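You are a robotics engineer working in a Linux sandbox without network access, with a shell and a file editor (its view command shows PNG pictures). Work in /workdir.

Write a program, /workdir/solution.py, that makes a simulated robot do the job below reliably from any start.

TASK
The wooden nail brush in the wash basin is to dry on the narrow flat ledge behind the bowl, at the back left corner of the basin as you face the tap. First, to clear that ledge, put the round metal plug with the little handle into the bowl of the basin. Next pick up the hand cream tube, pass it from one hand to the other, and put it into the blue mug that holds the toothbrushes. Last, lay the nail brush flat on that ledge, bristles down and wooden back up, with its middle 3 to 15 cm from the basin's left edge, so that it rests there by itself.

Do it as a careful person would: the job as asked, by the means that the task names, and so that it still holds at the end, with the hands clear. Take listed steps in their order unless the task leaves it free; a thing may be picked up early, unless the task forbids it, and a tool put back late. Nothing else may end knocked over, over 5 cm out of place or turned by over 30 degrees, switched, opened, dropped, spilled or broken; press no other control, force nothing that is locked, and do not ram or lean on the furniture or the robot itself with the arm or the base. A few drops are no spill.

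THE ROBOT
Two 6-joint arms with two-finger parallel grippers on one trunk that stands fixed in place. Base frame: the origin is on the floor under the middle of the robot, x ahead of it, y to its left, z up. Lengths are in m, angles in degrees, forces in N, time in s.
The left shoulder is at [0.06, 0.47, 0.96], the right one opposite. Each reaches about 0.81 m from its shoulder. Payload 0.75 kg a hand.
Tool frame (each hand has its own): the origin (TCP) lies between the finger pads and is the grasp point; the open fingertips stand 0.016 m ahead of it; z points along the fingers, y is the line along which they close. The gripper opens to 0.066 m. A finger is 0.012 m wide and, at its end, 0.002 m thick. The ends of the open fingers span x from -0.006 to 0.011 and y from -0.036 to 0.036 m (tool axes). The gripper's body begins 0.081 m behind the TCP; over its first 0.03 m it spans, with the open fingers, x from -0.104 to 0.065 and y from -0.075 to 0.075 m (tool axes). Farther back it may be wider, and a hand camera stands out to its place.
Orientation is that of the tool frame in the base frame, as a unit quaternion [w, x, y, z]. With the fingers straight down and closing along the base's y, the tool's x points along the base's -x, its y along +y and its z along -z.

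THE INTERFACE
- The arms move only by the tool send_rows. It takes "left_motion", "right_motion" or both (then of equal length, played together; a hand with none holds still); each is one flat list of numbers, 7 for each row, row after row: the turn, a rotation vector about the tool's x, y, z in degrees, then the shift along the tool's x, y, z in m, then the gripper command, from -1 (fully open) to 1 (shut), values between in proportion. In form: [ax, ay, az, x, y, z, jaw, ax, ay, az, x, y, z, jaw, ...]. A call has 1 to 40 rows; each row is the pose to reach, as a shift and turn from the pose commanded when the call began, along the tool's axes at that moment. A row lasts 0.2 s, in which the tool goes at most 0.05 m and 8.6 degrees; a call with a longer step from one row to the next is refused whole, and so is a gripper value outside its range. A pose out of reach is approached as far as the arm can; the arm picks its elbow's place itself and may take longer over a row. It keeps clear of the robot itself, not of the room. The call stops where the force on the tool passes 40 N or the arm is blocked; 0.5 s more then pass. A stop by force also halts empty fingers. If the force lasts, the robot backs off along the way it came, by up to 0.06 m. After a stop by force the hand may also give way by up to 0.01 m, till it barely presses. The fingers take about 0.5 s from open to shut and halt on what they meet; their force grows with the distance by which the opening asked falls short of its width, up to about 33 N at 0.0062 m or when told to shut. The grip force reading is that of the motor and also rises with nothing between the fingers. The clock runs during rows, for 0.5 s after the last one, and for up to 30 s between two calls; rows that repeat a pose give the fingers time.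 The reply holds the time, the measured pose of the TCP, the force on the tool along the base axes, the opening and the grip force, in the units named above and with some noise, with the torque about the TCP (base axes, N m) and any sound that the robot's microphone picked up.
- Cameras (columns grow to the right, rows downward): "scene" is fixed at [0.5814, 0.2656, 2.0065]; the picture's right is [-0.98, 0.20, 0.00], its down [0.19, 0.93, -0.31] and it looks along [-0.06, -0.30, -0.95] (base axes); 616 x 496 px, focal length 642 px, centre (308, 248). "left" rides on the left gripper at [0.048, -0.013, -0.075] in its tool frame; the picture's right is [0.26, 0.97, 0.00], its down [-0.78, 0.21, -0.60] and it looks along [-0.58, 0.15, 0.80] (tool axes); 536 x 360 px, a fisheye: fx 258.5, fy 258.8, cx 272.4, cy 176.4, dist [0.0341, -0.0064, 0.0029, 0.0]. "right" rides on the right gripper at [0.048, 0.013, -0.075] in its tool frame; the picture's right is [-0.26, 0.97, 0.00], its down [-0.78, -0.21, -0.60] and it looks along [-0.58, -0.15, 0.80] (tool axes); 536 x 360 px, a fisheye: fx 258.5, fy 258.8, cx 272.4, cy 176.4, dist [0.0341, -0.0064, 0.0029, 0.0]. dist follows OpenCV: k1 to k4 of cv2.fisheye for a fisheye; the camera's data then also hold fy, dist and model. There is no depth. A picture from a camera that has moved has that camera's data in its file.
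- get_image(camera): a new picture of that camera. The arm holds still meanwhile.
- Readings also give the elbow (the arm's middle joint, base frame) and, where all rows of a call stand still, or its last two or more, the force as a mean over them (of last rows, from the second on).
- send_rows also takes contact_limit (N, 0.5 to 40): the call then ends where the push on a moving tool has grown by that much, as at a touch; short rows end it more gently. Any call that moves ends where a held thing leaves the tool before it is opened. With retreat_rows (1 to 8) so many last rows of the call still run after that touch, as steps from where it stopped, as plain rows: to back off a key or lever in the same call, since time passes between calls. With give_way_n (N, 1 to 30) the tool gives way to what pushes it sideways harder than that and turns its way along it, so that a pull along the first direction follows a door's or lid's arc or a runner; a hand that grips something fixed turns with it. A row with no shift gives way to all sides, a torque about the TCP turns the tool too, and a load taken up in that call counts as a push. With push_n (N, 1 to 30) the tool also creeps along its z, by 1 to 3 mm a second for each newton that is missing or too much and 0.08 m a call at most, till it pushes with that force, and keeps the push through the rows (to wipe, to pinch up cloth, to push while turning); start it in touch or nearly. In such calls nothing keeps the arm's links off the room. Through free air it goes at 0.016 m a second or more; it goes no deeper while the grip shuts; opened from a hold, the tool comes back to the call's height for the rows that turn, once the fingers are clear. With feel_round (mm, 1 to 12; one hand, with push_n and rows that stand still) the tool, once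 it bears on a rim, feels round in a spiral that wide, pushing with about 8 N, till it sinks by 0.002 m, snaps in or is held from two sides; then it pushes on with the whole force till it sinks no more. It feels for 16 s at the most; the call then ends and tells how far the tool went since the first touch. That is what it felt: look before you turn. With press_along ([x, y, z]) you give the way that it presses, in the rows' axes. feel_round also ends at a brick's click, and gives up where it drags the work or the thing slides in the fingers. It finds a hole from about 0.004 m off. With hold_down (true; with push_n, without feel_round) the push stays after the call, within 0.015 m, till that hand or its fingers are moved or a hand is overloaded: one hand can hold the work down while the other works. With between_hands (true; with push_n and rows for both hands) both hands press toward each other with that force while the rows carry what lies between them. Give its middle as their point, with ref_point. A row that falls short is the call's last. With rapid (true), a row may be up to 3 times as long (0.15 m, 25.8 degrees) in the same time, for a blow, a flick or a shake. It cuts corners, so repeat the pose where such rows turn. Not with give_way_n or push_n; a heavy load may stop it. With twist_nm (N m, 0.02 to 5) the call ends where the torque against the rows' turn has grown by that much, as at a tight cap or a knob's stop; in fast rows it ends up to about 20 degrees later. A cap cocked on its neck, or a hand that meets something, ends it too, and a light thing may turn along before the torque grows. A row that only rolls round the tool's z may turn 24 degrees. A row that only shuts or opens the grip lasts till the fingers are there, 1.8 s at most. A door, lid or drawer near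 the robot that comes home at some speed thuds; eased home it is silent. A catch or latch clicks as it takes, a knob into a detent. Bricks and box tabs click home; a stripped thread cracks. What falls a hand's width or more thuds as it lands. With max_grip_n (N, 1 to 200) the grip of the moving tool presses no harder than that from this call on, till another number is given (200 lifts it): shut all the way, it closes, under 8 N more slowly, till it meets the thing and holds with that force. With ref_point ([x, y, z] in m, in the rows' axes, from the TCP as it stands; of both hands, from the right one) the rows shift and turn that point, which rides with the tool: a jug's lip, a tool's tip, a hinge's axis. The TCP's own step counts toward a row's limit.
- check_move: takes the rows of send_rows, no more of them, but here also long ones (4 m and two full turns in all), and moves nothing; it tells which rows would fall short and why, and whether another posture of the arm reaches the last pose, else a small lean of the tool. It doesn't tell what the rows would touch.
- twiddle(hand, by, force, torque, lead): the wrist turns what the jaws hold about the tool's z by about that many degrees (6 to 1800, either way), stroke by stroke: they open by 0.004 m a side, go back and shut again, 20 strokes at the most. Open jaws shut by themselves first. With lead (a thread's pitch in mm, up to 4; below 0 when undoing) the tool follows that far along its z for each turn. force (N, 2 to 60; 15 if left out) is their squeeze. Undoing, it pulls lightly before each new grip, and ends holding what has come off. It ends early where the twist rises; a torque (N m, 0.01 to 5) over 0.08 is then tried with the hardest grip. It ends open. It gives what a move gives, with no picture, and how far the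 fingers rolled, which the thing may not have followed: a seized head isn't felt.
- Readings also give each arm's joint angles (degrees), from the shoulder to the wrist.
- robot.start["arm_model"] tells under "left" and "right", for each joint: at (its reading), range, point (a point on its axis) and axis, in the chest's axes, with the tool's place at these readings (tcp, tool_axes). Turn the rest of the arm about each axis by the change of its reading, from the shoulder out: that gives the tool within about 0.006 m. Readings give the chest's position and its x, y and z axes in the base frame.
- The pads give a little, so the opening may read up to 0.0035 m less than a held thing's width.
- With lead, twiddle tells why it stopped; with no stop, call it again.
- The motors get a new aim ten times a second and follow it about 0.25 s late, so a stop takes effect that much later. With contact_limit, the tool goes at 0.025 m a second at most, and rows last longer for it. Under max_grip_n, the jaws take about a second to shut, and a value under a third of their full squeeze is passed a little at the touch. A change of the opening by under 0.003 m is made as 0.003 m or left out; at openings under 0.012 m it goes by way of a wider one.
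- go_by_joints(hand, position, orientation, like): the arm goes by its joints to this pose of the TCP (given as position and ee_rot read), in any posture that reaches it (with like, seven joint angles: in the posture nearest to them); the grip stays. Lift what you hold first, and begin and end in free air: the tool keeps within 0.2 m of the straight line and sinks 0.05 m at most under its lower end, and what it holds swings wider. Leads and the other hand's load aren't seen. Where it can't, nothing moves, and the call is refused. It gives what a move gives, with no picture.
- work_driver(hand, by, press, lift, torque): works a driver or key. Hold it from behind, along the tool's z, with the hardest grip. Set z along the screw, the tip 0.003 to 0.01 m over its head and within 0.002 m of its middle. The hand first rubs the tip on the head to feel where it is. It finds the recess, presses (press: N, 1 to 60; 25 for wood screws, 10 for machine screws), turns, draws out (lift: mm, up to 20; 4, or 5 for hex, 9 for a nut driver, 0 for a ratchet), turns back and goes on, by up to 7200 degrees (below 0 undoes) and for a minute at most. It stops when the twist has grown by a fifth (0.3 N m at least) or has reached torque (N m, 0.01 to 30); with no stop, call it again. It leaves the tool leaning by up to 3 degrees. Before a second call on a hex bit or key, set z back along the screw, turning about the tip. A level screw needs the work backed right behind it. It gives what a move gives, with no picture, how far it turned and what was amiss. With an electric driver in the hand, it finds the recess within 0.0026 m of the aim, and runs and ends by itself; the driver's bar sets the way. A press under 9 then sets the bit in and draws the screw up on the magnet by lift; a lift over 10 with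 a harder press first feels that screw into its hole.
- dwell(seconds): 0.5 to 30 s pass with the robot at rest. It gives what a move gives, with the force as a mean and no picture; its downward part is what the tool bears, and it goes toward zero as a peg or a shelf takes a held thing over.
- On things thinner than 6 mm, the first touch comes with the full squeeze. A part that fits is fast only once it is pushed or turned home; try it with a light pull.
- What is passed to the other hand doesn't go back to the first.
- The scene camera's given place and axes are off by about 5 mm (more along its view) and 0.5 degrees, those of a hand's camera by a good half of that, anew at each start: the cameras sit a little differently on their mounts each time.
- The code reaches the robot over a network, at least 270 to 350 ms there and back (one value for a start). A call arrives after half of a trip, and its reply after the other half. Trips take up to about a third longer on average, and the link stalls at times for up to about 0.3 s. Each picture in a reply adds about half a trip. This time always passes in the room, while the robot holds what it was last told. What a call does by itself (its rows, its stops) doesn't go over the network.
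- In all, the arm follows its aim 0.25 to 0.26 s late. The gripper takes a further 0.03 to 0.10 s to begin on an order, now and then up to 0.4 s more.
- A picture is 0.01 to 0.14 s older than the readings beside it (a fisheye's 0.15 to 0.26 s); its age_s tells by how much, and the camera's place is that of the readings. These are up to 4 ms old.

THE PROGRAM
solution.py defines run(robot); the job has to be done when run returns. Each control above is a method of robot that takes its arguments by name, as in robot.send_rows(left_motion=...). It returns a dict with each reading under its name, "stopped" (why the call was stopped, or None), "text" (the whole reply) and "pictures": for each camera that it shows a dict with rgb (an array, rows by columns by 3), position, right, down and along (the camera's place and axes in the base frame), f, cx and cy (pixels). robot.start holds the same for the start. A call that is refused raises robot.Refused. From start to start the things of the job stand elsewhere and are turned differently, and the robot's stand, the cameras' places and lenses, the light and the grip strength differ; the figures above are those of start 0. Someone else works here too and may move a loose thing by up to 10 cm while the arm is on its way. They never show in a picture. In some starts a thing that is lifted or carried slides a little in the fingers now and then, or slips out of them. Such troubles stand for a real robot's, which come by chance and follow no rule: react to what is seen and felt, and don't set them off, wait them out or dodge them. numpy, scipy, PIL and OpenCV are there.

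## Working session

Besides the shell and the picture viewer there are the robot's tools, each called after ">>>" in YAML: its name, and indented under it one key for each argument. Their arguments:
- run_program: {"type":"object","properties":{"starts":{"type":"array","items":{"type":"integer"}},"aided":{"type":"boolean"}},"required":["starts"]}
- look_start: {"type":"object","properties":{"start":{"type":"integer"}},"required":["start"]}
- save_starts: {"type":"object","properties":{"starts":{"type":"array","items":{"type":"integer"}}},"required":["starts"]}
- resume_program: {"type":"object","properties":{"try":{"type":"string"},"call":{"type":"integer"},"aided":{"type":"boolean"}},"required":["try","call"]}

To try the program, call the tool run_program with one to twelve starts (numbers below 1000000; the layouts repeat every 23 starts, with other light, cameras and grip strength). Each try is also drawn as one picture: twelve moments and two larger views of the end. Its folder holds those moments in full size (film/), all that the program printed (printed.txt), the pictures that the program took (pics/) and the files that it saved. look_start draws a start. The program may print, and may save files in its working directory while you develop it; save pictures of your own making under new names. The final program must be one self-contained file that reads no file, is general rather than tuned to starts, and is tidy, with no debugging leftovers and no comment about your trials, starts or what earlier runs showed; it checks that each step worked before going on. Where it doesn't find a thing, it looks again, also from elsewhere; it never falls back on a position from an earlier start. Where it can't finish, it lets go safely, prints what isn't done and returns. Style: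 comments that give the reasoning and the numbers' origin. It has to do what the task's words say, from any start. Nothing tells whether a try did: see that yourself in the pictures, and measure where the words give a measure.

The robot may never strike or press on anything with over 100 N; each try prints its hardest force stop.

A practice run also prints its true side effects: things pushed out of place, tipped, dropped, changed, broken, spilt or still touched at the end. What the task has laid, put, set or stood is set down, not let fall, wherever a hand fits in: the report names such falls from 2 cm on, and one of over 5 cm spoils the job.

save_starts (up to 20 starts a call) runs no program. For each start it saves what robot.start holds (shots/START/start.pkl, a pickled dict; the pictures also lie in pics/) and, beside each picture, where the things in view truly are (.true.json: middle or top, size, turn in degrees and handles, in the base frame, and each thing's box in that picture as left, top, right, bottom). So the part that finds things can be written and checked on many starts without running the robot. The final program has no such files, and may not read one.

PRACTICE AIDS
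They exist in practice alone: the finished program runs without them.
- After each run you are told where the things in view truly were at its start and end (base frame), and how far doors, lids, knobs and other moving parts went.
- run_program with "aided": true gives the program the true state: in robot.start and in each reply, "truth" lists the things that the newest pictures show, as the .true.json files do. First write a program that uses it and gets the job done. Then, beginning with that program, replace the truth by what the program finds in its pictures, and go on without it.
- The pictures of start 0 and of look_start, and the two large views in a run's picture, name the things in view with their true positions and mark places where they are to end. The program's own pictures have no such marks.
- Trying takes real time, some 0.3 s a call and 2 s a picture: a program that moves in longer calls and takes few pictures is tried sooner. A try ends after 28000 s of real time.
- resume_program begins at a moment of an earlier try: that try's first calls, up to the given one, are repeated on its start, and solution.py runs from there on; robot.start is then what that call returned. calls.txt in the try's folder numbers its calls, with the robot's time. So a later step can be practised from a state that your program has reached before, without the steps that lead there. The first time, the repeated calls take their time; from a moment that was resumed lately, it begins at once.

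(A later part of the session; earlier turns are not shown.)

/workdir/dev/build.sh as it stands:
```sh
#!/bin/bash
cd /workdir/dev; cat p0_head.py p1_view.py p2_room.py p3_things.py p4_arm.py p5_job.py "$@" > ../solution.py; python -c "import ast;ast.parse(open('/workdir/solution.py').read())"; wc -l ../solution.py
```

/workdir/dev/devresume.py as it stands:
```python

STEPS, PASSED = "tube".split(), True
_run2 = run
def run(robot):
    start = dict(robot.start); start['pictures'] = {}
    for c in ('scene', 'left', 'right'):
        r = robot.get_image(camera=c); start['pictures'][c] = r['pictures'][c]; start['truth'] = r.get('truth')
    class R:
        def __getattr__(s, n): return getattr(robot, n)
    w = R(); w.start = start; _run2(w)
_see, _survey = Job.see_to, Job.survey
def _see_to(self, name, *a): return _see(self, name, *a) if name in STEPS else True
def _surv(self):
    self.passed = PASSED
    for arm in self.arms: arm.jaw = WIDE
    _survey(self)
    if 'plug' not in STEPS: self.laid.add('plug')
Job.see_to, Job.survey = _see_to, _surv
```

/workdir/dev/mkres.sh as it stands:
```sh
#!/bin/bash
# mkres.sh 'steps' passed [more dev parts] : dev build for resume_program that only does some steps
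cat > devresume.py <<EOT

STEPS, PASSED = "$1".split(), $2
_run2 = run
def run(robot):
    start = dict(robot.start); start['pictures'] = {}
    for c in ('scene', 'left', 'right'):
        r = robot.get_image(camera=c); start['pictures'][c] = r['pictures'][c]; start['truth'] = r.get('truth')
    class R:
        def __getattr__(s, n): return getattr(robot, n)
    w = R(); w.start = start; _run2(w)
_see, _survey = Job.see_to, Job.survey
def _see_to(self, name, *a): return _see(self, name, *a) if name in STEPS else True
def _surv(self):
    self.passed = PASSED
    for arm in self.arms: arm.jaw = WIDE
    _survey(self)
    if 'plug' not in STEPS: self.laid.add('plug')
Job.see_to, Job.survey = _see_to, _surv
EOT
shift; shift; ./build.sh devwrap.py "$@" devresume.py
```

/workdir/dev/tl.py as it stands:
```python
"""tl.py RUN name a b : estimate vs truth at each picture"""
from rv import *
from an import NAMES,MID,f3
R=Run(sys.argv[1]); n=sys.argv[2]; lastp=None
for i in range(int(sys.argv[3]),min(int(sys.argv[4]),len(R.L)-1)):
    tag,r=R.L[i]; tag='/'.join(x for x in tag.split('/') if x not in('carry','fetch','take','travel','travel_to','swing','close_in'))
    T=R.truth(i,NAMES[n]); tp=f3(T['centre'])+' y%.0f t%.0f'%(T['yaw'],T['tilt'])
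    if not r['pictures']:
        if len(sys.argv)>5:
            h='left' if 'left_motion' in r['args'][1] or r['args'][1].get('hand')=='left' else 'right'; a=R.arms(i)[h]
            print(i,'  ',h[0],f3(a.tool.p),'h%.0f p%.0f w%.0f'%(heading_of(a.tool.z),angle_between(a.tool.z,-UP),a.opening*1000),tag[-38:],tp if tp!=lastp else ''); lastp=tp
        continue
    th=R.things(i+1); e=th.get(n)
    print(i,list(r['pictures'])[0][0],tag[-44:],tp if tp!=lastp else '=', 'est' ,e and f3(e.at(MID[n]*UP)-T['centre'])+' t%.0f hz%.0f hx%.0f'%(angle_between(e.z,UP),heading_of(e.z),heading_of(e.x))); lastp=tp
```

```bash
cd /workdir/dev; ./mkres.sh tube True; ls /workdir; cat devwrap.py devdrop.py
```

```text
1878 ../solution.py
dev
pics
runs
shots
solution.py
start0


# ---- dev only
import pickle as _pickle, traceback as _tb, sys as _sys
class Logged:
    def __init__(s, robot):
        s._r = robot; s.start = robot.start; s.Refused = robot.Refused; s.log = [('start', robot.start)]; s.job = None
    def __getattr__(s, n):
        def f(**k):
            names = []; fr = _sys._getframe(1)
            while fr: 
                names.append(fr.f_code.co_name); me = fr.f_locals.get('self')
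                if isinstance(me, Job): s.job = me
                fr = fr.f_back
            tag = '/'.join(x for x in names[::-1] if x not in ('<module>', 'run', '_run', 'do', 'see_to', 'call', 'send', 'play_rows', 'look', '<genexpr>', '<lambda>', 'f', 'g', 'main'))
            j = s.job; state = j and dict(things={a: (b.p, b.R) for a, b in j.room.things.items()}, basin=(j.room.basin.p, j.room.basin.R), scene=j.scene_shift.copy(),
                arms={a.name: dict(mis=a.misreading, mount=j.cameras[a].mount_shift, load=a.load, hold=a.hold and (a.hold.p, a.hold.R)) for a in (j.left, j.right)})
            r = getattr(s._r, n)(**k); r['args'] = (n, k); r['state'] = state; s.log.append((tag.split('_run_code/')[-1], r)); return r
        return f
_run = run
def run(robot):
    robot = Logged(robot)
    try: _run(robot)
    except Exception: print(_tb.format_exc()[-900:])
    finally: _pickle.dump(robot.log, open('log.pkl', 'wb'))

PLAN = {(0.334, 0.245, 1.992): [('p', 0.15), ('l', 0.15), ('b', 0.3)], (0.44, 0.428, 1.991): [('p', 0.5), ('r', 0.15), ('b', 0.6)], (0.394, -0.193, 1.794): [('p', 0.3), ('l', 0.7), ('b', 0.85)]}
_getattr = Logged.__getattr__
def _dropping(s, n):
    f = _getattr(s, n)
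    if n != 'send_rows': return f
    def g(**k):
        if 'plan' not in s.__dict__: s.plan = list(next((v for q, v in PLAN.items() if length(np.subtract(q, s.start['pictures']['scene']['position'])) < 0.003), [])); s.target = {}
        names = []; fr = sys_frame = _sys._getframe(1); loc = None
        while fr:
            names.append(fr.f_code.co_name)
            if fr.f_code.co_name == 'swing': loc = fr.f_locals
            fr = fr.f_back
        if s.job and s.plan and loc:
            arm = loc['self']; kind = {('plug', 'left'): 'p', ('tube', 'left'): 'l', ('tube', 'right'): 'r', ('brush', 'left'): 'b'}.get((arm.load, arm.name))
            hit = [x for x in s.plan if x[0] == kind]
            if hit:
                # the fraction counts along the whole swing
                cs = [arm.angles, *loc['corners']]; way = arm.forward(np.vstack([np.linspace(a, b, 20) for a, b in zip(cs, cs[1:])])).p; cum = np.r_[0, np.cumsum(length(np.diff(way, axis=0)))]
                target = s.target.setdefault(kind, way[np.searchsorted(cum, hit[0][1] * cum[-1]).clip(0, len(way) - 1)])
                rows = np.array(k[arm.name + '_motion']).reshape(-1, 7); d = length(arm.tool(rows[:, 3:6]) - target)
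                if d.min() < 0.045:
                    i = int(np.argmin(d)); s.plan.remove(hit[0])
                    rows = np.vstack([rows[:min(i + 1, 34)]] + [rows[min(i, 33)]] * 6); rows[-6:-3, 6] = max(-1, 1 - 2 * (arm.opening + 0.02) / WIDE)
                    k[arm.name + '_motion'] = [float(x) for x in rows.ravel()]
                    print('DROP', kind, np.round(target, 3))
        return f(**k)
    return g
Logged.__getattr__ = _dropping
```

>>> resume_program:
  try: "019_start6"
  call: 71
  aided: true

```text
start 6: the program ran to its end; ended at 400 s after 66 calls; force stops 0; side effects: none; picture: runs/021_start6/film.png
truly, at the start (base frame, m): plug middle [0.647, 0.254, 0.824], turned 165.0 degrees; wash basin top [0.467, -0.007, 0.706], turned -90.0 degrees; cream tube middle [0.695, 0.175, 0.874], turned 94.0 degrees; toothbrush mug middle [0.686, -0.222, 0.865], turned -90.0 degrees; nail brush middle [0.46, 0.08, 0.723], turned -90.0 degrees; basin ledge top [0.682, 0.203, 0.812], turned -90.0 degrees; basin tap middle [0.663, -0.007, 0.925], turned to -0.0 degrees (shut 0.0, open 28.0)
truly, at the end (base frame, m): plug middle [0.388, -0.003, 0.718], turned 119.0 degrees; wash basin top [0.467, -0.007, 0.706], turned -90.0 degrees; cream tube middle [0.68, -0.208, 0.879], turned 75.0 degrees; toothbrush mug middle [0.684, -0.224, 0.865], turned -90.0 degrees; nail brush middle [0.459, 0.08, 0.723], turned -89.0 degrees; basin ledge top [0.682, 0.203, 0.812], turned -90.0 degrees; hand towel loop middle [0.703, 0.376, 1.033], turned -90.0 degrees; toothbrush middle [0.673, -0.243, 0.905], turned -80.0 degrees; extractor fan switch middle [0.729, 0.453, 1.14], turned to -0.0 degrees (shut 0.0, open 7.0); toothbrush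 middle [0.695, -0.239, 0.901], turned -101.0 degrees; hand towel middle [0.695, 0.376, 0.754], its own corners [[0.699, 0.376, 1.007], [0.739, 0.318, 0.745], [0.677, 0.405, 0.55], [0.739, 0.385, 0.66]], 10% lying open
truly, parts that move: basin tap turns from 0 (shut) to 28 (open) degrees: -0 at the start, -0 to -0 on the way, -0 at the end; sea breeze hand soap pump slides from 0 (shut) to 12 (open) mm: -0 at the start, -0 to -0 on the way, -0 at the end; basin light switch turns from 0 (shut) to 7 (open) degrees: 7 at the start, 7 to 7 on the way, 7 at the end; pendant light switch turns from 0 (shut) to 7 (open) degrees: 7 at the start, 7 to 7 on the way, 7 at the end; extractor fan switch turns from 0 (shut) to 7 (open) degrees: -0 at the start, -0 to -0 on the way, -0 at the end
Trouble in moving the tube: the tube slipped out of the right hand.
Trouble in moving the tube: the tube had to be put aside first.
Not done: the brush is not flat on the ledge.
```

View /workdir/runs/021_start6/film.png

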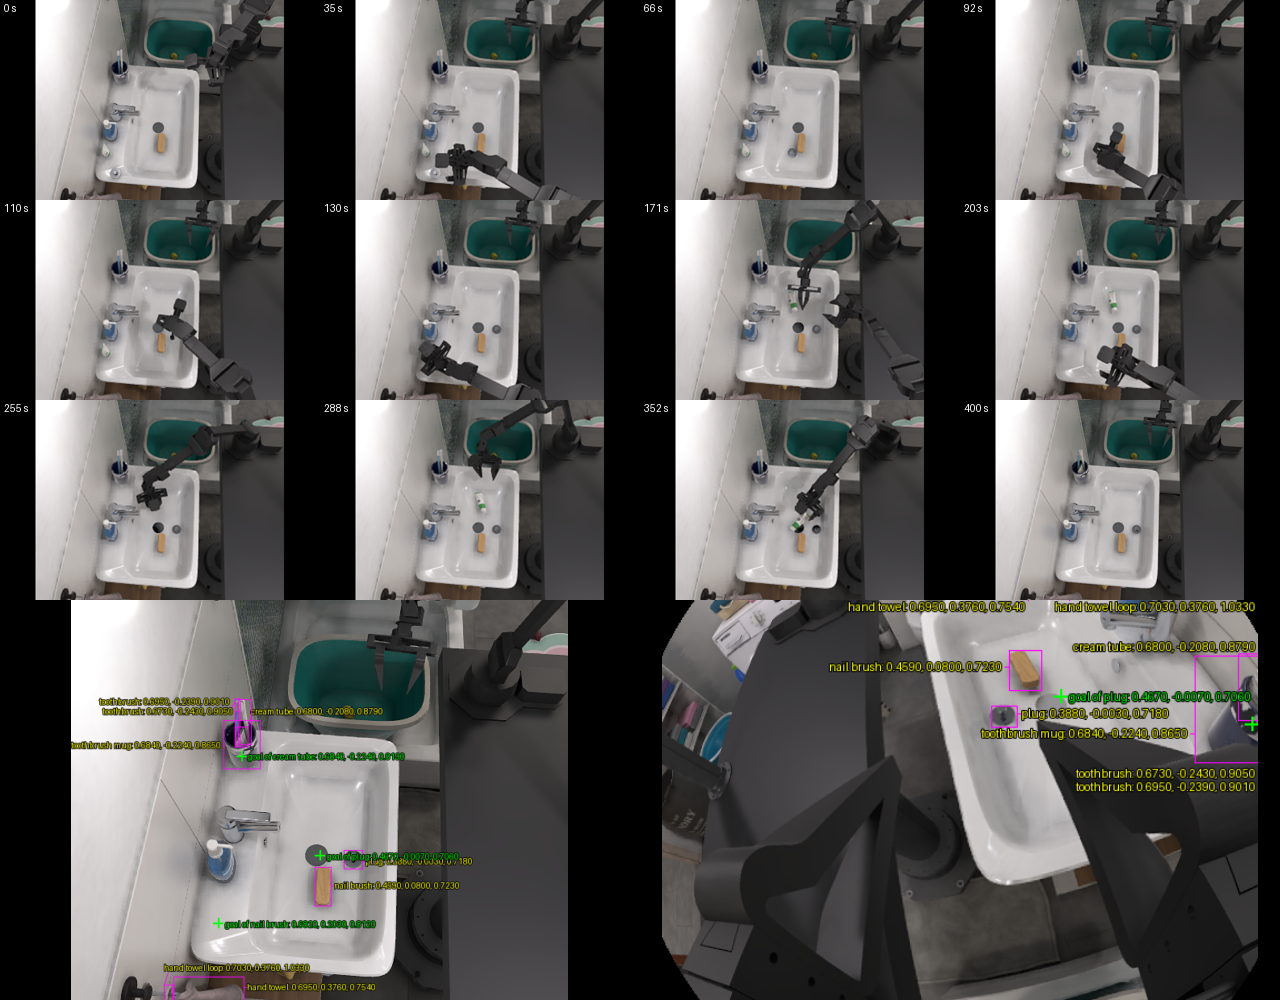

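```bash
cd /workdir/dev; export OMP_NUM_THREADS=1 OPENBLAS_NUM_THREADS=1; python an.py 021 | tail -40; ./mkres.sh tube False
```

```text
021_start6 13:r+t29 15:STOP make_way/set_down/travel/swing stopped in row 8 (right hand): the held thing left the tool; the comma 15:tube LOST at(479,-145,718) tilt96 ube/fetch/make_way/set_down/travel/swing 30:r+t31 34:tube LOST at(480,-33,720) tilt92 o/move_tube/fetch/make_way/set_down/move 49:r+t38 51:tube SLID(-0,11,6) move_tube 57:tube LOST at(677,-210,904) tilt3 _see_to/move_tube/stow_tube/move 57-58:tube MOVED(3,2,-25) tilt1 let_go/grip
1878 ../solution.py
```

```bash
cd /workdir/dev; export OMP_NUM_THREADS=1 OPENBLAS_NUM_THREADS=1; python tl.py 019_start20 tube 76 95 | cut -c1-200
```

```text
76 l move_tube/pick_up/watch (708,215,874) y178 t0 est (1,1,1) t2 hz-51 hx-1
78 l move_tube/pick_up/watch = est (1,0,2) t2 hz-63 hx-1
80 l move_tube/pick_up/watch = est (-0,1,3) t1 hz-71 hx-2
82 l move_tube/pick_up/watch = est (1,1,-1) t2 hz-24 hx-4
88 s recover/overview (378,44,718) y-179 t96 est None
89 s recover/seek/lookouts/overview = est (5,1,-2) t98 hz89 hx180
92 l move_tube/pick_up/watch = est (3,-1,1) t100 hz91 hx-176
```

>>> resume_program:
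  try: "019_start20"
  call: 87
  aided: true

```text
start 20: the program ran to its end; ended at 574 s after 97 calls; force stops 0; side effects: none; picture: runs/022_start20/film.png
truly, at the start (base frame, m): plug middle [0.678, 0.309, 0.824], turned 142.0 degrees; wash basin top [0.467, 0.043, 0.706], turned -90.0 degrees; cream tube middle [0.708, 0.215, 0.874], turned 178.0 degrees; toothbrush mug middle [0.686, -0.172, 0.865], turned -90.0 degrees; nail brush middle [0.46, 0.13, 0.723], turned -90.0 degrees; basin ledge top [0.682, 0.253, 0.812], turned -90.0 degrees; sea breeze hand soap pump middle [0.682, 0.131, 0.974], slid to -0.0 (shut 0.0, open 0.012); hand towel loop middle [0.703, 0.426, 1.033], turned -90.0 degrees; basin tap middle [0.663, 0.043, 0.925], turned to -0.0 degrees (shut 0.0, open 28.0); soap dispenser middle [0.688, 0.131, 0.879], turned -90.0 degrees; extractor fan switch middle [0.729, 0.503, 1.14], turned to -0.0 degrees (shut 0.0, open 7.0)
truly, at the end (base frame, m): plug middle [0.443, 0.053, 0.72], turned 26.0 degrees; wash basin top [0.467, 0.043, 0.706], turned -90.0 degrees; cream tube middle [0.678, -0.161, 0.878], turned -13.0 degrees; toothbrush mug middle [0.684, -0.176, 0.865], turned -85.0 degrees; nail brush middle [0.47, -0.004, 0.723], turned -68.0 degrees; basin ledge top [0.682, 0.253, 0.812], turned -90.0 degrees; hand towel loop middle [0.703, 0.426, 1.033], turned -90.0 degrees; toothbrush middle [0.674, -0.197, 0.905], turned -77.0 degrees; toothbrush middle [0.695, -0.191, 0.901], turned -98.0 degrees; hand towel middle [0.695, 0.426, 0.754], its own corners [[0.699, 0.426, 1.007], [0.739, 0.368, 0.745], [0.677, 0.455, 0.55], [0.739, 0.435, 0.66]], 10% lying open; sea breeze hand soap pump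 middle [0.682, 0.131, 0.974], slid to -0.0 (shut 0.0, open 0.012)
truly, parts that move: sea breeze hand soap pump slides from 0 (shut) to 12 (open) mm: -0 at the start, -0 to -0 on the way, -0 at the end; basin tap turns from 0 (shut) to 28 (open) degrees: -0 at the start, -0 to -0 on the way, -0 at the end; extractor fan switch turns from 0 (shut) to 7 (open) degrees: -0 at the start, -0 to -0 on the way, -0 at the end; basin light switch turns from 0 (shut) to 7 (open) degrees: 7 at the start, 7 to 7 on the way, 7 at the end; pendant light switch turns from 0 (shut) to 7 (open) degrees: 7 at the start, 7 to 7 on the way, 7 at the end
Trouble in moving the tube: the right hand cannot set the tube down as it holds it.
Not done: the brush is not flat on the ledge.
```

View /workdir/runs/022_start20/film.png

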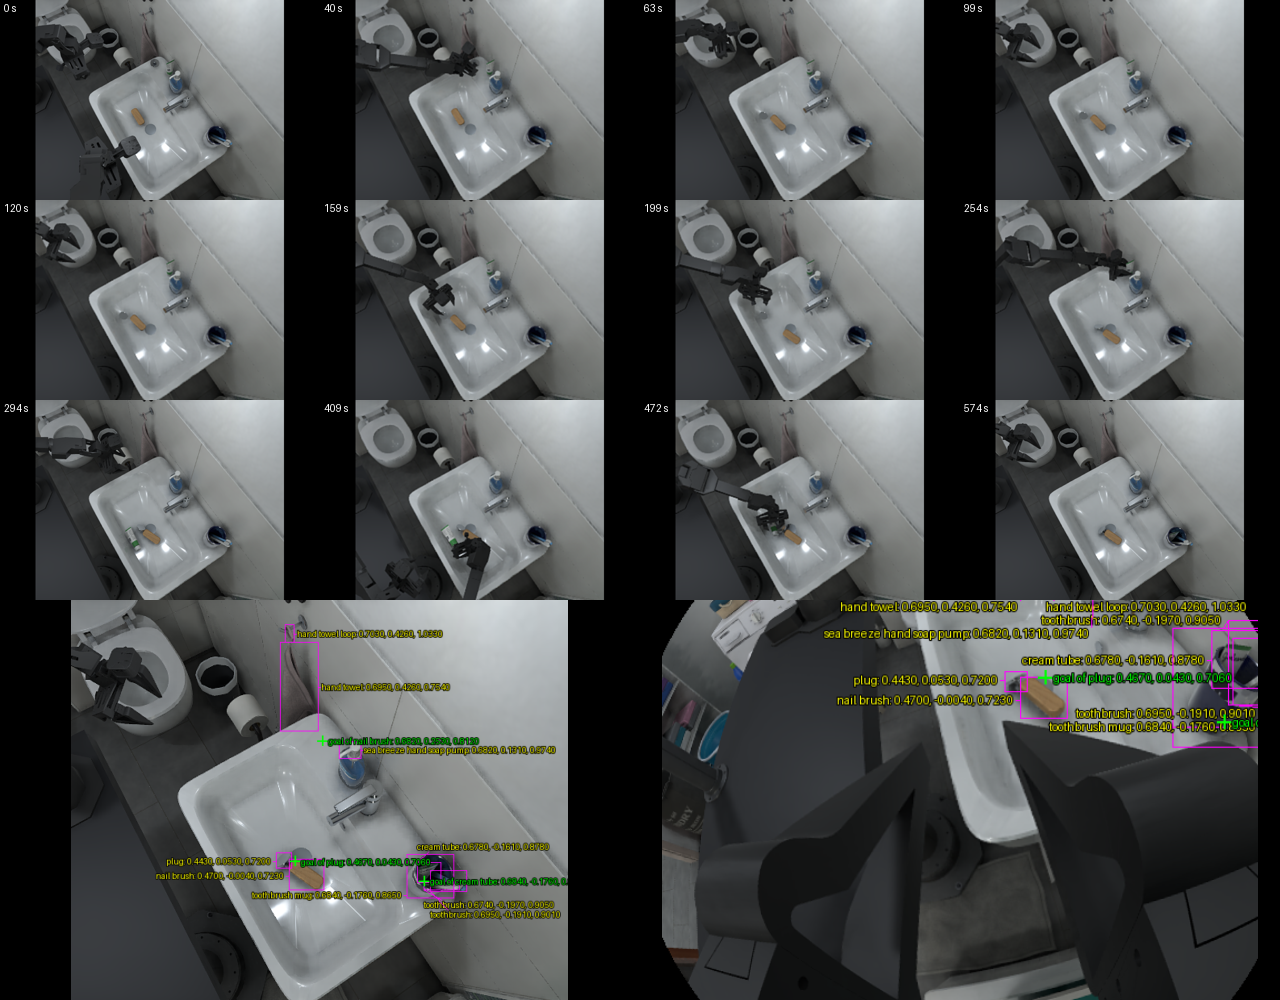

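```bash
cd /workdir/dev; export OMP_NUM_THREADS=1 OPENBLAS_NUM_THREADS=1; python an.py 022 | tail -40; python tl.py 022_start20 tube 0 100 | cut -c1-200;  ./mkres.sh plug False
```

```text
022_start20 25:r+t28 31:tube SLID(-5,4,2) recover 34:tube LOST at(411,110,723) tilt92 e_to/recover/leave_in_bowl/set_down/move 34-35:plug MOVED(8,2,0) tilt129 let_go/grip 34-35:tube MOVED(9,2,-5) tilt96 let_go/grip 34-35:brush MOVED(4,-1,0) tilt0 let_go/grip 35-36:brush MOVED(1,-5,0) tilt0 set_down/move 46-47:plug MOVED(-4,-15,0) tilt129 close_in/move 60:l+t32 62:tube SLID(-0,7,8) move_tube 73:r+t12 78:tube SLID(-6,4,1) move_tube 79:tube SLID(-9,5,2) move_tube 80:tube SLID(-0,4,8) move_tube 82:tube SLID(-3,-4,-1) move_tube 86:tube LOST at(676,-164,891) tilt2 _see_to/move_tube/stow_tube/move 85-86:mug MOVED(-2,-4,0) tilt0 stow_tube/move 86-87:tube MOVED(2,3,-13) tilt0 let_go/grip
0 s start (378,44,718) y-179 t96 est None
2 l _surv/survey = est None
3 s _surv/survey/seek/lookouts/overview = est None
5 l _surv/survey/seek/lookouts = est None
7 l _surv/survey/seek/lookouts = est None
12 r _surv/survey/seek/lookouts = est None
14 r _surv/survey/seek/lookouts = est (4,-4,-2) t97 hz89 hx179
18 r _see_to/move_tube/make_way/pick_up/watch = est (0,2,4) t96 hz91 hx-179
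20 r _see_to/move_tube/make_way/pick_up/watch = est (1,3,3) t99 hz93 hx-177
22 r _see_to/move_tube/make_way/pick_up/watch = est (4,3,7) t94 hz90 hx180
24 r _see_to/move_tube/make_way/pick_up/watch = est (2,2,2) t99 hz92 hx-178
30 l _see_to/recover/inspect_tube/see_held_tube (375,44,774) y-177 t96 est None
37 s _see_to/recover/overview (421,112,718) y176 t96 est (2,-4,-2) t97 hz87 hx177
42 l _see_to/move_tube/pick_up/watch = est (1,-1,1) t99 hz88 hx177
44 l _see_to/move_tube/pick_up/watch = est (1,-0,2) t99 hz88 hx177
46 l _see_to/move_tube/pick_up/watch = est (0,-1,-0) t97 hz88 hx177
48 l _see_to/move_tube/pick_up/watch (419,112,718) y163 t96 est (-2,0,-2) t94 hz75 hx164
51 l _see_to/move_tube/pick_up/watch = est (0,-1,1) t98 hz75 hx165
53 l _see_to/move_tube/pick_up/watch = est (-1,0,-5) t93 hz74 hx164
55 l _see_to/move_tube/pick_up/watch = est (1,-1,2) t99 hz75 hx164
57 l _see_to/move_tube/pick_up/watch (419,112,718) y162 t96 est (-0,-1,-0) t96 hz74 hx164
59 l _see_to/move_tube/pick_up/watch (419,112,718) y159 t96 est (-0,-1,-0) t96 hz71 hx160
64 r move_tube/pass_tube/offer_tube/see_held_tube (424,3,926) y111 t4 est (0,3,0) t6 hz-39 hx110
66 r _see_to/move_tube/pass_tube/watch_crimp = est (1,2,-0) t5 hz-34 hx110
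68 r _see_to/move_tube/pass_tube/watch_crimp = est (2,2,-1) t5 hz-34 hx109
70 r _see_to/move_tube/pass_tube/watch_crimp (424,3,925) y111 t4 est (1,2,-1) t5 hz-30 hx110
72 r _see_to/move_tube/pass_tube/watch_crimp (424,2,925) y111 t4 est (1,4,0) t6 hz-42 hx110
77 r _see_to/move_tube/pass_tube/check_hanging (425,3,924) y110 t6 est None
81 r move_tube/stow_tube/aim_at_mug/check_hanging (571,-136,930) y-16 t2 est None
83 r move_tube/stow_tube/aim_at_mug/check_hanging (678,-168,1014) y-15 t0 est None
85 r move_tube/stow_tube/aim_at_mug/check_hanging (677,-163,998) y-15 t1 est None
89 r _see_to/move_tube/stow_tube (678,-161,878) y-13 t0 est (18,-9,1) t7 hz-10 hx-12
1878 ../solution.py
```

>>> resume_program:
  try: "019_start3"
  call: 20
  aided: true

```text
start 3: the program ran to its end; ended at 1052 s after 294 calls; force stops 0; side effects: none; picture: runs/023_start3/film.png
truly, at the start (base frame, m): plug middle [0.659, 0.231, 0.824], turned 13.0 degrees; wash basin top [0.467, -0.007, 0.706], turned -90.0 degrees; cream tube middle [0.656, 0.156, 0.874], turned 16.0 degrees; toothbrush mug middle [0.686, -0.222, 0.865], turned -90.0 degrees; nail brush middle [0.46, 0.08, 0.723], turned -90.0 degrees; basin ledge top [0.682, 0.203, 0.812], turned -90.0 degrees; basin tap middle [0.663, -0.007, 0.925], turned to -0.0 degrees (shut 0.0, open 28.0); sea breeze hand soap pump middle [0.682, 0.081, 0.974], slid to -0.0 (shut 0.0, open 0.012)
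truly, at the end (base frame, m): plug middle [0.535, -0.189, 0.721], turned -113.0 degrees; wash basin top [0.467, -0.007, 0.706], turned -90.0 degrees; cream tube middle [0.656, 0.156, 0.874], turned 16.0 degrees; toothbrush mug middle [0.686, -0.222, 0.865], turned -90.0 degrees; nail brush middle [0.453, 0.078, 0.723], turned -86.0 degrees; basin ledge top [0.682, 0.203, 0.812], turned -90.0 degrees; hand towel loop middle [0.703, 0.376, 1.033], turned -90.0 degrees; toothbrush middle [0.68, -0.236, 0.899], turned -90.0 degrees; toothbrush middle [0.692, -0.236, 0.9], turned -90.0 degrees; hand towel middle [0.695, 0.377, 0.754], its own corners [[0.699, 0.376, 1.007], [0.739, 0.318, 0.745], [0.677, 0.405, 0.55], [0.739, 0.385, 0.66]], 10% lying open
truly, parts that move: basin tap turns from 0 (shut) to 28 (open) degrees: -0 at the start, -0 to -0 on the way, -0 at the end; sea breeze hand soap pump slides from 0 (shut) to 12 (open) mm: -0 at the start, -0 to -0 on the way, -0 at the end; basin light switch turns from 0 (shut) to 7 (open) degrees: 7 at the start, 7 to 7 on the way, 7 at the end; pendant light switch turns from 0 (shut) to 7 (open) degrees: 7 at the start, 7 to 7 on the way, 7 at the end; extractor fan switch turns from 0 (shut) to 7 (open) degrees: -0 at the start, -0 to -0 on the way, -0 at the end
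Trouble in moving the plug: there is no getting at the plug where it seems to be.
Trouble in moving the plug: the plug is nowhere to be seen.
Trouble in moving the plug: there is no getting at the plug where it seems to be.
Trouble in moving the plug: the left hand shut to 0.000 m, which is not the plug.
Trouble in moving the plug: the right hand shut to 0.000 m, which is not the plug.
Trouble in moving the plug: the left hand did not get round the plug.
Trouble in moving the plug: the left hand did not get round the plug.
Trouble in moving the plug: the left hand did not get round the plug.
Trouble in moving the plug: the left hand did not get round the plug.
Trouble in moving the plug: the right hand shut to 0.000 m, which is not the plug.
Not done: the plug is not in the bowl; the tube is not in the mug; the brush is not flat on the ledge.
```

View /workdir/runs/023_start3/film.png

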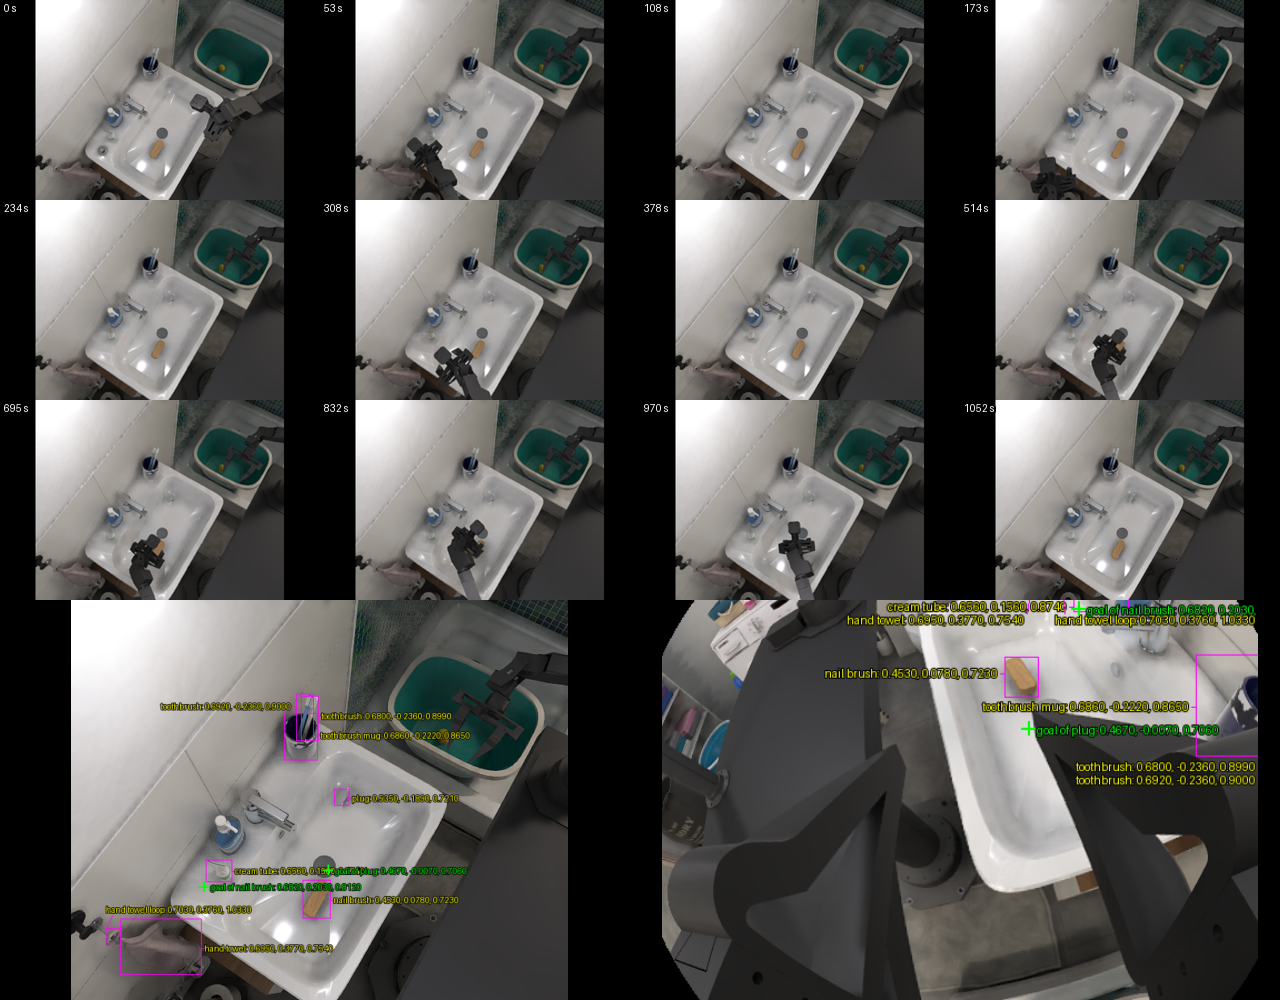

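```bash
cd /workdir/dev; export OMP_NUM_THREADS=1 OPENBLAS_NUM_THREADS=1; python an.py 023 | tail -40; python tl.py 023_start3 plug 0 300 | cut -c1-160 | awk 'NR<75'
```

```text
023_start3 47:grasp plug err(-60,193,7) 71:grasp plug err(-71,172,7) 286:grasp plug err(-63,164,5)
0 s start (535,-189,721) y-113 t130 est None
2 l _surv/survey = est None
4 s _see_to/recover/overview = est None
5 s _see_to/recover/seek/lookouts/overview = est None
8 l _see_to/recover/seek/lookouts = est None
10 l _see_to/recover/seek/lookouts = est None
13 r _see_to/recover/seek/lookouts = est None
17 r _see_to/recover/seek/lookouts = est None
22 l _see_to/recover/seek/lookouts = est None
24 l _see_to/recover/seek/lookouts = est None
26 s _see_to/recover/overview = est None
27 s _see_to/recover/overview = est None
28 s _see_to/recover/seek/lookouts/overview = est None
31 l _see_to/recover/seek/lookouts = est None
33 l _see_to/recover/seek/lookouts = est None
36 r _see_to/recover/seek/lookouts = est (-48,179,-0) t1 hz-93 hx-0
39 l _see_to/move_plug/pick_up/watch = est (-55,194,12) t1 hz105 hx0
41 l _see_to/move_plug/pick_up/watch = est (-62,201,16) t0 hz135 hx0
43 l _see_to/move_plug/pick_up/watch = est (-61,199,13) t2 hz-67 hx0
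45 l _see_to/move_plug/pick_up/watch = est (-60,194,8) t3 hz-68 hx0
47 l _see_to/move_plug/pick_up/watch = est (-60,193,7) t4 hz-73 hx0
52 s _see_to/recover/overview = est None
53 s _see_to/recover/seek/lookouts/overview = est None
56 l _see_to/recover/seek/lookouts = est None
58 l _see_to/recover/seek/lookouts = est None
61 r _see_to/recover/seek/lookouts = est (-49,178,0) t1 hz-84 hx0
63 r _see_to/move_plug/pick_up/watch = est (-69,170,17) t3 hz-82 hx0
65 r _see_to/move_plug/pick_up/watch = est (-73,167,16) t3 hz-134 hx0
67 r _see_to/move_plug/pick_up/watch = est (-72,170,11) t2 hz-129 hx0
69 r _see_to/move_plug/pick_up/watch = est (-71,172,7) t1 hz-144 hx0
71 r _see_to/move_plug/pick_up/watch = est (-71,172,7) t1 hz177 hx0
77 s _see_to/recover/overview = est None
78 s _see_to/recover/seek/lookouts/overview = est None
81 l _see_to/recover/seek/lookouts = est None
83 l _see_to/recover/seek/lookouts = est None
86 r _see_to/recover/seek/lookouts = est (-48,180,1) t1 hz-62 hx0
90 l _see_to/move_plug/pick_up/watch = est (-66,186,14) t1 hz117 hx0
93 l _see_to/move_plug/pick_up/watch = est (-53,202,17) t1 hz-131 hx-0
96 l _see_to/move_plug/pick_up/watch = est (-70,192,21) t3 hz-171 hx-0
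99 l _see_to/move_plug/pick_up/watch = est (-57,207,24) t4 hz-148 hx-0
102 l _see_to/move_plug/pick_up/watch = est (-73,193,24) t4 hz-151 hx-0
105 l _see_to/move_plug/pick_up/watch = est (-58,209,27) t3 hz173 hx0
108 l _see_to/move_plug/pick_up/watch = est (-74,198,31) t3 hz166 hx0
111 l _see_to/move_plug/pick_up/watch = est (-57,212,28) t2 hz164 hx0
114 l _see_to/move_plug/pick_up/watch = est (-73,199,33) t2 hz150 hx0
117 l _see_to/move_plug/pick_up/watch = est (-57,214,28) t3 hz164 hx0
120 l _see_to/move_plug/pick_up/watch = est (-75,200,27) t4 hz155 hx0
123 l _see_to/move_plug/pick_up/watch = est (-58,213,26) t5 hz150 hx0
126 l _see_to/move_plug/pick_up/watch = est (-74,199,29) t5 hz148 hx0
129 l _see_to/move_plug/pick_up/watch = est (-59,214,27) t5 hz163 hx0
134 s _see_to/recover/overview = est (-59,214,27) t5 hz163 hx0
136 l _see_to/move_plug/pick_up/watch = est (-72,204,30) t5 hz150 hx0
139 l _see_to/move_plug/pick_up/watch = est (-57,210,27) t4 hz131 hx0
143 l _see_to/move_plug/pick_up/watch = est (-72,208,22) t3 hz132 hx0
147 l _see_to/move_plug/pick_up/watch = est (-59,212,22) t3 hz120 hx0
150 l _see_to/move_plug/pick_up/watch = est (-72,209,23) t3 hz113 hx0
153 l _see_to/move_plug/pick_up/watch = est (-58,213,22) t2 hz99 hx0
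156 l _see_to/move_plug/pick_up/watch = est (-71,209,22) t2 hz117 hx0
159 l _see_to/move_plug/pick_up/watch = est (-58,214,23) t2 hz114 hx0
162 l _see_to/move_plug/pick_up/watch = est (-71,210,23) t3 hz125 hx0
165 l _see_to/move_plug/pick_up/watch = est (-58,213,23) t2 hz104 hx0
168 l _see_to/move_plug/pick_up/watch = est (-70,209,23) t3 hz112 hx0
171 l _see_to/move_plug/pick_up/watch = est (-58,209,28) t3 hz101 hx0
174 l _see_to/move_plug/pick_up/watch = est (-71,212,25) t3 hz100 hx0
177 l _see_to/move_plug/pick_up/watch = est (-58,213,23) t3 hz109 hx0
181 s _see_to/recover/overview = est (-58,213,23) t3 hz109 hx0
183 l _see_to/move_plug/pick_up/watch = est (-69,203,30) t4 hz109 hx0
186 l _see_to/move_plug/pick_up/watch = est (-55,209,29) t3 hz106 hx0
189 l _see_to/move_plug/pick_up/watch = est (-75,194,32) t1 hz115 hx0
192 l _see_to/move_plug/pick_up/watch = est (-52,208,27) t1 hz118 hx0
195 l _see_to/move_plug/pick_up/watch = est (-75,191,33) t1 hz56 hx0
198 l _see_to/move_plug/pick_up/watch = est (-55,211,26) t2 hz67 hx0
201 l _see_to/move_plug/pick_up/watch = est (-74,194,33) t1 hz-25 hx0
204 l _see_to/move_plug/pick_up/watch = est (-52,209,29) t0 hz-59 hx0
```

```bash
cd /workdir/dev; export OMP_NUM_THREADS=1 OPENBLAS_NUM_THREADS=1; python rv.py /tmp/a.png 2 1.2 023_start3:13,17,5,24; cat p3_things.py
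```

```text
# ---------------------------------------------------------------- what things look like
# A look is a list of parts. For each of many poses, a part tells how much of it a picture bears
# out and how much of it should be in sight, both in units of about four pixels of outline.


def ring(z, half_x, half_y, rounding, count):
    """Evenly spaced points round a level rectangle with rounded corners, the first being the last."""
    angles = np.radians(np.linspace(0, 90, 9) + np.arange(0, 360, 90)[:, None])
    corners = np.array([[1, 1], [-1, 1], [-1, -1], [1, -1]]) * [half_x - rounding, half_y - rounding]
    arcs = corners[:, None] + rounding * np.stack([np.cos(angles), np.sin(angles)], -1)
    points = np.vstack([[half_x, 0], *arcs, [half_x, 0]])
    way = np.r_[0, np.cumsum(length(np.diff(points, axis=0)))]
    x, y = (np.interp(np.linspace(0, way[-1], count + 1), way, column) for column in points.T)
    return np.c_[x, y, np.full(count + 1, z)]


def edge_evidence(view, poses, lines, shown, pixel, blur):
    """How well the picture's edges run along those strokes of some lines that are shown."""
    lines = [view.project(line) for line in lines]
    first, last = np.hstack([line[:, :-1] for line in lines]), np.hstack([line[:, 1:] for line in lines])
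    middle, (right, down) = (first + last) / 2, np.moveaxis(unit(last - first), -1, 0)
    grain = view.read("grain", middle, blur) * np.hypot(1, blur / 1.2)  # blurring flattens a thin edge
    agreement = grain[..., 0] * (right ** 2 - down ** 2) + grain[..., 1] * 2 * right * down
    # A pose must gain nothing merely by being nearer, and so longer in the picture.
    size = length(last - first) * shown / 4 * (view.pixel_size(poses.p) / pixel)[:, None]
    return (size * np.minimum(agreement, 1.3)).sum(-1), (size * view.read("open_view", middle)).sum(-1)


class Contour:
    """An edge that is always in sight."""

    def __init__(self, points):
        self.points = points

    def evidence(self, view, poses, pixel, blur):
        return edge_evidence(view, poses, [poses(self.points)], 1, pixel, blur)


class Drum:
    """The edges of a cylinder round the thing's axis: its two rims and its two flanks."""

    def __init__(self, radius, low, high):
        self.radius, self.low, self.high = radius, low, high
        self.rims = [ring(z, radius, radius, radius, 28) for z in (low, high)]
        self.flank = np.linspace([radius, 0, low], [radius, 0, high], 2 + int(4 * (high - low) / radius))

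    def evidence(self, view, poses, pixel, blur):
        eye = poses.inverse().at(view.camera.p)
        # Of the farther rim only the near side shows, and only if it lies some pixels from the other.
        apart = np.clip((self.high - self.low) / pixel * length(unit(eye)[:, :2]) / 2 - 1, 0, 1)
        near_side = apart[:, None] * (eye[:, :2] @ self.rims[0][1:, :2].T > self.radius ** 2)
        shown = [np.where(whole, 1, near_side) for whole in (eye[:, 2:] < self.low, eye[:, 2:] > self.high)]
        lines = [poses(rim) for rim in self.rims]
        grazing = np.degrees(np.arccos(np.minimum(self.radius / length(eye[:, :2]), 1)))
        for side in (-1, 1):
            lines.append((poses @ Pose(R=about_z(heading_of(eye) + side * grazing)))(self.flank))
            shown.append(np.ones((len(eye), len(self.flank) - 1)))
        return edge_evidence(view, poses, lines, np.hstack(shown), pixel, blur)


class Stripe:
    """A narrow coloured stripe across the thing's axis, which ends where the thing does."""

    def __init__(self, colour, z, half_length, width):
        self.colour, self.z, self.width = colour, z, width
        along = np.linspace(-1.3, 1.3, 40)
        self.points = np.c_[along * half_length, 0 * along, 0 * along + z]
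        self.weights = np.where(np.abs(along) < 1, 1, -1) * 2 * half_length / 30

    def evidence(self, view, poses, pixel, blur):
        blur = np.hypot(blur, self.width / pixel / 4)  # so that its middle stands out
        pixels = view.project(poses(self.points))
        votes = view.read(self.colour, pixels, blur) * np.hypot(1, 2 * blur * pixel / self.width)
        size = self.weights / pixel / 2
        return votes @ size, view.read("open_view", pixels) @ np.maximum(size, 0)


class Skin:
    """A surface of one colour, through sections (z, half x, half y, rounding) from the foot up.

    counts tells what a pixel counts that has the colour, and one that lacks it."""

    def __init__(self, colour, *sections, counts=(1, -1)):
        self.colour, self.sections, self.counts = colour, np.array(sections, float), counts

    @cache
    def bits(self, millimetres):
        """The middles of bits of the surface of about that size, and their areas as outward vectors."""
        spacing = millimetres / 1000
        count = 4 * int(1 + self.sections[:, 1:3].sum(1).max() / spacing)
        way = np.r_[0, np.cumsum(np.ceil(length(np.diff(self.sections[:, [0, 2]], axis=0)) / spacing))]
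        rings = np.array([ring(*(np.interp(step, way, column) for column in self.sections.T), count)
                          for step in np.arange(way[-1] + 1)])
        a, b, c, d = rings[:-1, :-1], rings[:-1, 1:], rings[1:, 1:], rings[1:, :-1]
        return (a + b + c + d).reshape(-1, 3) / 4, np.cross(c - a, d - b).reshape(-1, 3) / 2

    def evidence(self, view, poses, pixel, blur):
        points, areas = self.bits(max(round(2500 * blur * pixel), 4 if self.counts == WITHOUT else 2))
        eye = poses.inverse().at(view.camera.p)
        facing = np.maximum(eye @ areas.T - (points * areas).sum(-1), 0)
        distance = np.sqrt(np.square(eye).sum(-1)[:, None] - 2 * eye @ points.T + np.square(points).sum(-1))
        # The pixels that each bit covers, over the breadth of the whole in pixels.
        size = facing / distance ** 3 * view.focal[0] ** 2 * pixel / np.sqrt(length(areas).sum() / 4)
        pixels = view.project(poses(points))
        votes = view.read(self.colour, pixels, blur) @ self.counts
        return (size * votes).sum(-1), (size * view.read("open_view", pixels)).sum(-1) * max(self.counts[0], 0)


WITHOUT, PARTLY_HIDDEN = (-1, 0), (1, -0.3)

CRIMP = Stripe("greenish", 0.123, 0.022, 0.004)
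BAND_SECTIONS = (0.021, 0.0155, 0.0155, 0.0155), (0.043, 0.017, 0.0145, 0.0145)
GREEN_BAND = Skin("green", *BAND_SECTIONS)
LOOKS = {
    # Its glossy outside mirrors the white basin; only its mouth is always dark.
    "mug": [Skin("navy", (0.103, 0.038, 0.038, 0.038), (0.103, 0, 0, 0)), Drum(0.038, 0, 0.104)],
    # The liquid in the dispenser, under its white pump.
    "soap": [Skin("sky_blue", (0.005, 0.021, 0.03, 0.02), (0.05, 0.021, 0.03, 0.02), (0.05, 0, 0.01, 0),
                  counts=PARTLY_HIDDEN)],
    # Chrome has no colour of its own, so the plug shows by the edges of its disc and its knob.
    "plug": [Drum(0.0237, 0, 0.0045), Drum(0.008, 0.018, 0.0235)],
    # White, standing on its cap, with a green band above the cap and a green crimp.
    "tube": [GREEN_BAND,
             Skin("green", (0.047, 0.017, 0.014, 0.014), (0.115, 0.021, 0.002, 0.002), counts=WITHOUT),
             Drum(0.0145, 0, 0.018), CRIMP],
    # The smooth wooden back, and the pale bristles under it. Seen end on, they let the wood show through.
    "brush": [Skin("wood", (0.014, 0.0455, 0.016, 0.009), (0.018, 0.0475, 0.018, 0.011),
                   (0.030, 0.0475, 0.018, 0.011), (0.034, 0.044, 0.015, 0.008), (0.034, 0.03, 0, 0)),
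              Skin("speckled", (0.034, 0.036, 0.008, 0.005), (0.034, 0.03, 0, 0), counts=WITHOUT),
              Skin("wood", (0, 0.04, 0.012, 0.005), (0.009, 0.04, 0.012, 0.005), counts=WITHOUT),
              Skin("speckled", (0.003, 0.03, 0, 0), (0.003, 0.039, 0.012, 0.005), (0.01, 0.039, 0.012, 0.005),
                   counts=(0.5, -1))]}
BASIN_LOOK = [Contour(ring(-0.003, *BASIN_HALF, BASIN_CORNER, 240))]  # its edge is rounded off
# The hand that holds the tube by its crimp looks down along it, and so sees the glossy band pale.
PALE_BAND = Skin("pale_green", *BAND_SECTIONS, counts=(2, -1))
TUBE_SLICES = np.array([ring(*section, 12) for section in (
    (0, 0.0145, 0.0145, 0.0145), *BAND_SECTIONS, (0.075, 0.02, 0.011, 0.011), (0.125, 0.022, 0.001, 0.001))])

ROUND = ("plug", "mug", "soap")  # their turn about the upright does not matter
# The height of a thing's mark, the middle of what shows it best.
MARKS = {"plug": 0.0045, "tube": 0.032, "brush": 0.024, "mug": 0.103, "soap": 0.03}
# The share of a look that is borne out lies above this for the thing, and below for anything else.
CONVINCING = {"plug": 0.42, "tube": 0.35, "brush": 0.45, "mug": 0.25, "soap": 0.15}


def fallen(name, height, tilt):
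    return Pose(height * UP, about_x(tilt)) @ Pose(-MARKS[name] * UP)


# How a thing can lie, upright first: its pose over the point of the surface beneath its mark.
RESTS = {"plug": [Pose(), fallen("plug", 0.0185, 129)],  # on the edges of its disc and its knob
         "tube": [Pose(), fallen("tube", 0.0145, 98)],  # on its shoulder and its crimp
         "brush": [Pose(), fallen("brush", 0.018, 82), fallen("brush", 0.01, 180)],  # on its side or its back
         "mug": [Pose()], "soap": [Pose()]}


def evidence(look, views, poses, detail):
    """The evidence of all parts in all views, blurred to a size of detail."""
    total = np.zeros((2, len(poses.p)))
    for view in views:
        pixel = view.pixel_size(poses.p.mean(0))
        for part in look:
            # The measures are good to half a millimetre, so finer pixels tell no more.
            for row, amount in zip(total, part.evidence(view, poses, pixel, max(detail / pixel, 0.5))):
                row += amount * min(pixel / 0.0005, 1)
    return total


def borne_out(look, views, pose):
    """The share of what should be in sight that the views bear out; little, if little is in sight."""
    shown, expected = evidence(look, views, pose[None], 0.0006)[:, 0]
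    return shown / (expected + 6)


def in_sight(look, view, pose):
    return evidence(look, [view], pose[None], 0.0006)[1, 0]


def fit(look, views, guess, shift, swing, height=0.0, axes=np.eye(3)):
    """The pose that suits the views best, if guess is good to about shift and swing along some axes.

    The swing is about the point of the thing's axis at that height."""
    def poses(rows):
        place = guess.at(height * UP) + (rows[:, :3] * shift) @ axes.T
        return Pose(place, turn((rows[:, 3:] * swing) @ axes.T) @ guess.R) @ Pose(-height * UP)

    best = np.zeros(6)
    for detail, width, rounds in ((0.002, 1, 8), (0.0006, 0.3, 10)):
        best = search(lambda rows: evidence(look, views, poses(rows), detail)[0] - np.square(rows).sum(-1) / 2,
                      best, [width] * 6, rounds)[0]
    return poses(best[None])[0]


def lies_upright(thing):
    return angle_between(thing.z, UP) < 20


def refit(name, view, guess):
    """The pose of a thing that lies near guess, and how well the view bears it out."""
    upright = lies_upright(guess)
    lean = 1.5 if upright else 3  # what has fallen over may lie against the bowl's side
    spin = 0 if upright and name in ROUND else 15
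    # The mug shows only from above, where its height would trade against its place.
    rise = 0 if name == "mug" else 0.004
    thing = fit(LOOKS[name], [view], guess, (0.008, 0.008, rise), (lean, lean, spin), MARKS[name])
    return thing, borne_out(LOOKS[name], [view], thing)


def locate(name, view, spots, decoys):
    """Search a view for a thing that lies on one of the spots, but at no decoy; None if it does not show."""
    look = LOOKS[name]
    best, best_share = None, CONVINCING[name]
    for rest in RESTS[name]:
        upright = lies_upright(rest)
        pixels = view.project(spots + rest.at(MARKS[name] * UP))[None]
        promise = view.read("open_view", pixels)[0]
        if view.fisheye is not None:
            promise *= length(spots - view.camera.p) < 0.6  # farther off, a thing is too few pixels
        if isinstance(look[0], Skin):
            promise *= view.read(look[0].colour, pixels, 1.5)[0, :, 0]
            promise[np.argsort(-promise)[250:]] = 0
        near = spots[promise > 0.2]
        if not len(near):
            continue
        headings = range(0, 360, 15) if not upright else [0] if name in ROUND else range(0, 180, 15)
        rough = [Pose(near, about_z(heading)) @ rest for heading in headings]
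        values = np.array([evidence(look, [view], poses, 0.003)[0] for poses in rough])
        for _ in range(4):
            row, column = np.unravel_index(np.argmax(values), values.shape)
            values[:, length(near - near[column]) < 0.015] = -np.inf
            guess = rough[row][column]
            thing, share = refit(name, view, guess)
            if angle_between(thing.z, guess.z) > 22 or abs(thing.p[2] - guess.p[2]) > 0.025:
                continue  # it could not rest like that
            share -= 0 if upright else 0.1  # upright is the likelier
            if name == "plug":  # seen edge on, a disc would pass for any straight edge
                share *= min(abs(thing.z @ unit(view.camera.p - thing.p)) / 0.45, 1)
            if share > best_share and all(length(thing.at(MARKS[name] * UP) - place) > 0.02 for place in decoys):
                best, best_share = thing, share
    return best


def locate_basin(view):
    """Search the scene camera's view for a basin that stands before the robot."""
    x, y = grid(np.arange(0.42, 0.61, 0.005), np.arange(-0.25, 0.3, 0.005))
    rough = [Pose(np.c_[x, y, 0 * x + RIM_HEIGHT], about_z(yaw)) for yaw in (-4, -2, 0, 2, 4)]
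    values = np.array([evidence(BASIN_LOOK, [view], poses, 0.004)[0] for poses in rough])
    row, column = np.unravel_index(np.argmax(values), values.shape)
    basin = fit(BASIN_LOOK, [view], rough[row][column], (0.01, 0.01, 0), (0, 0, 1.5))
    if borne_out(BASIN_LOOK, [view], basin) < 0.45:
        raise Trouble("the basin does not show")
    return basin
```

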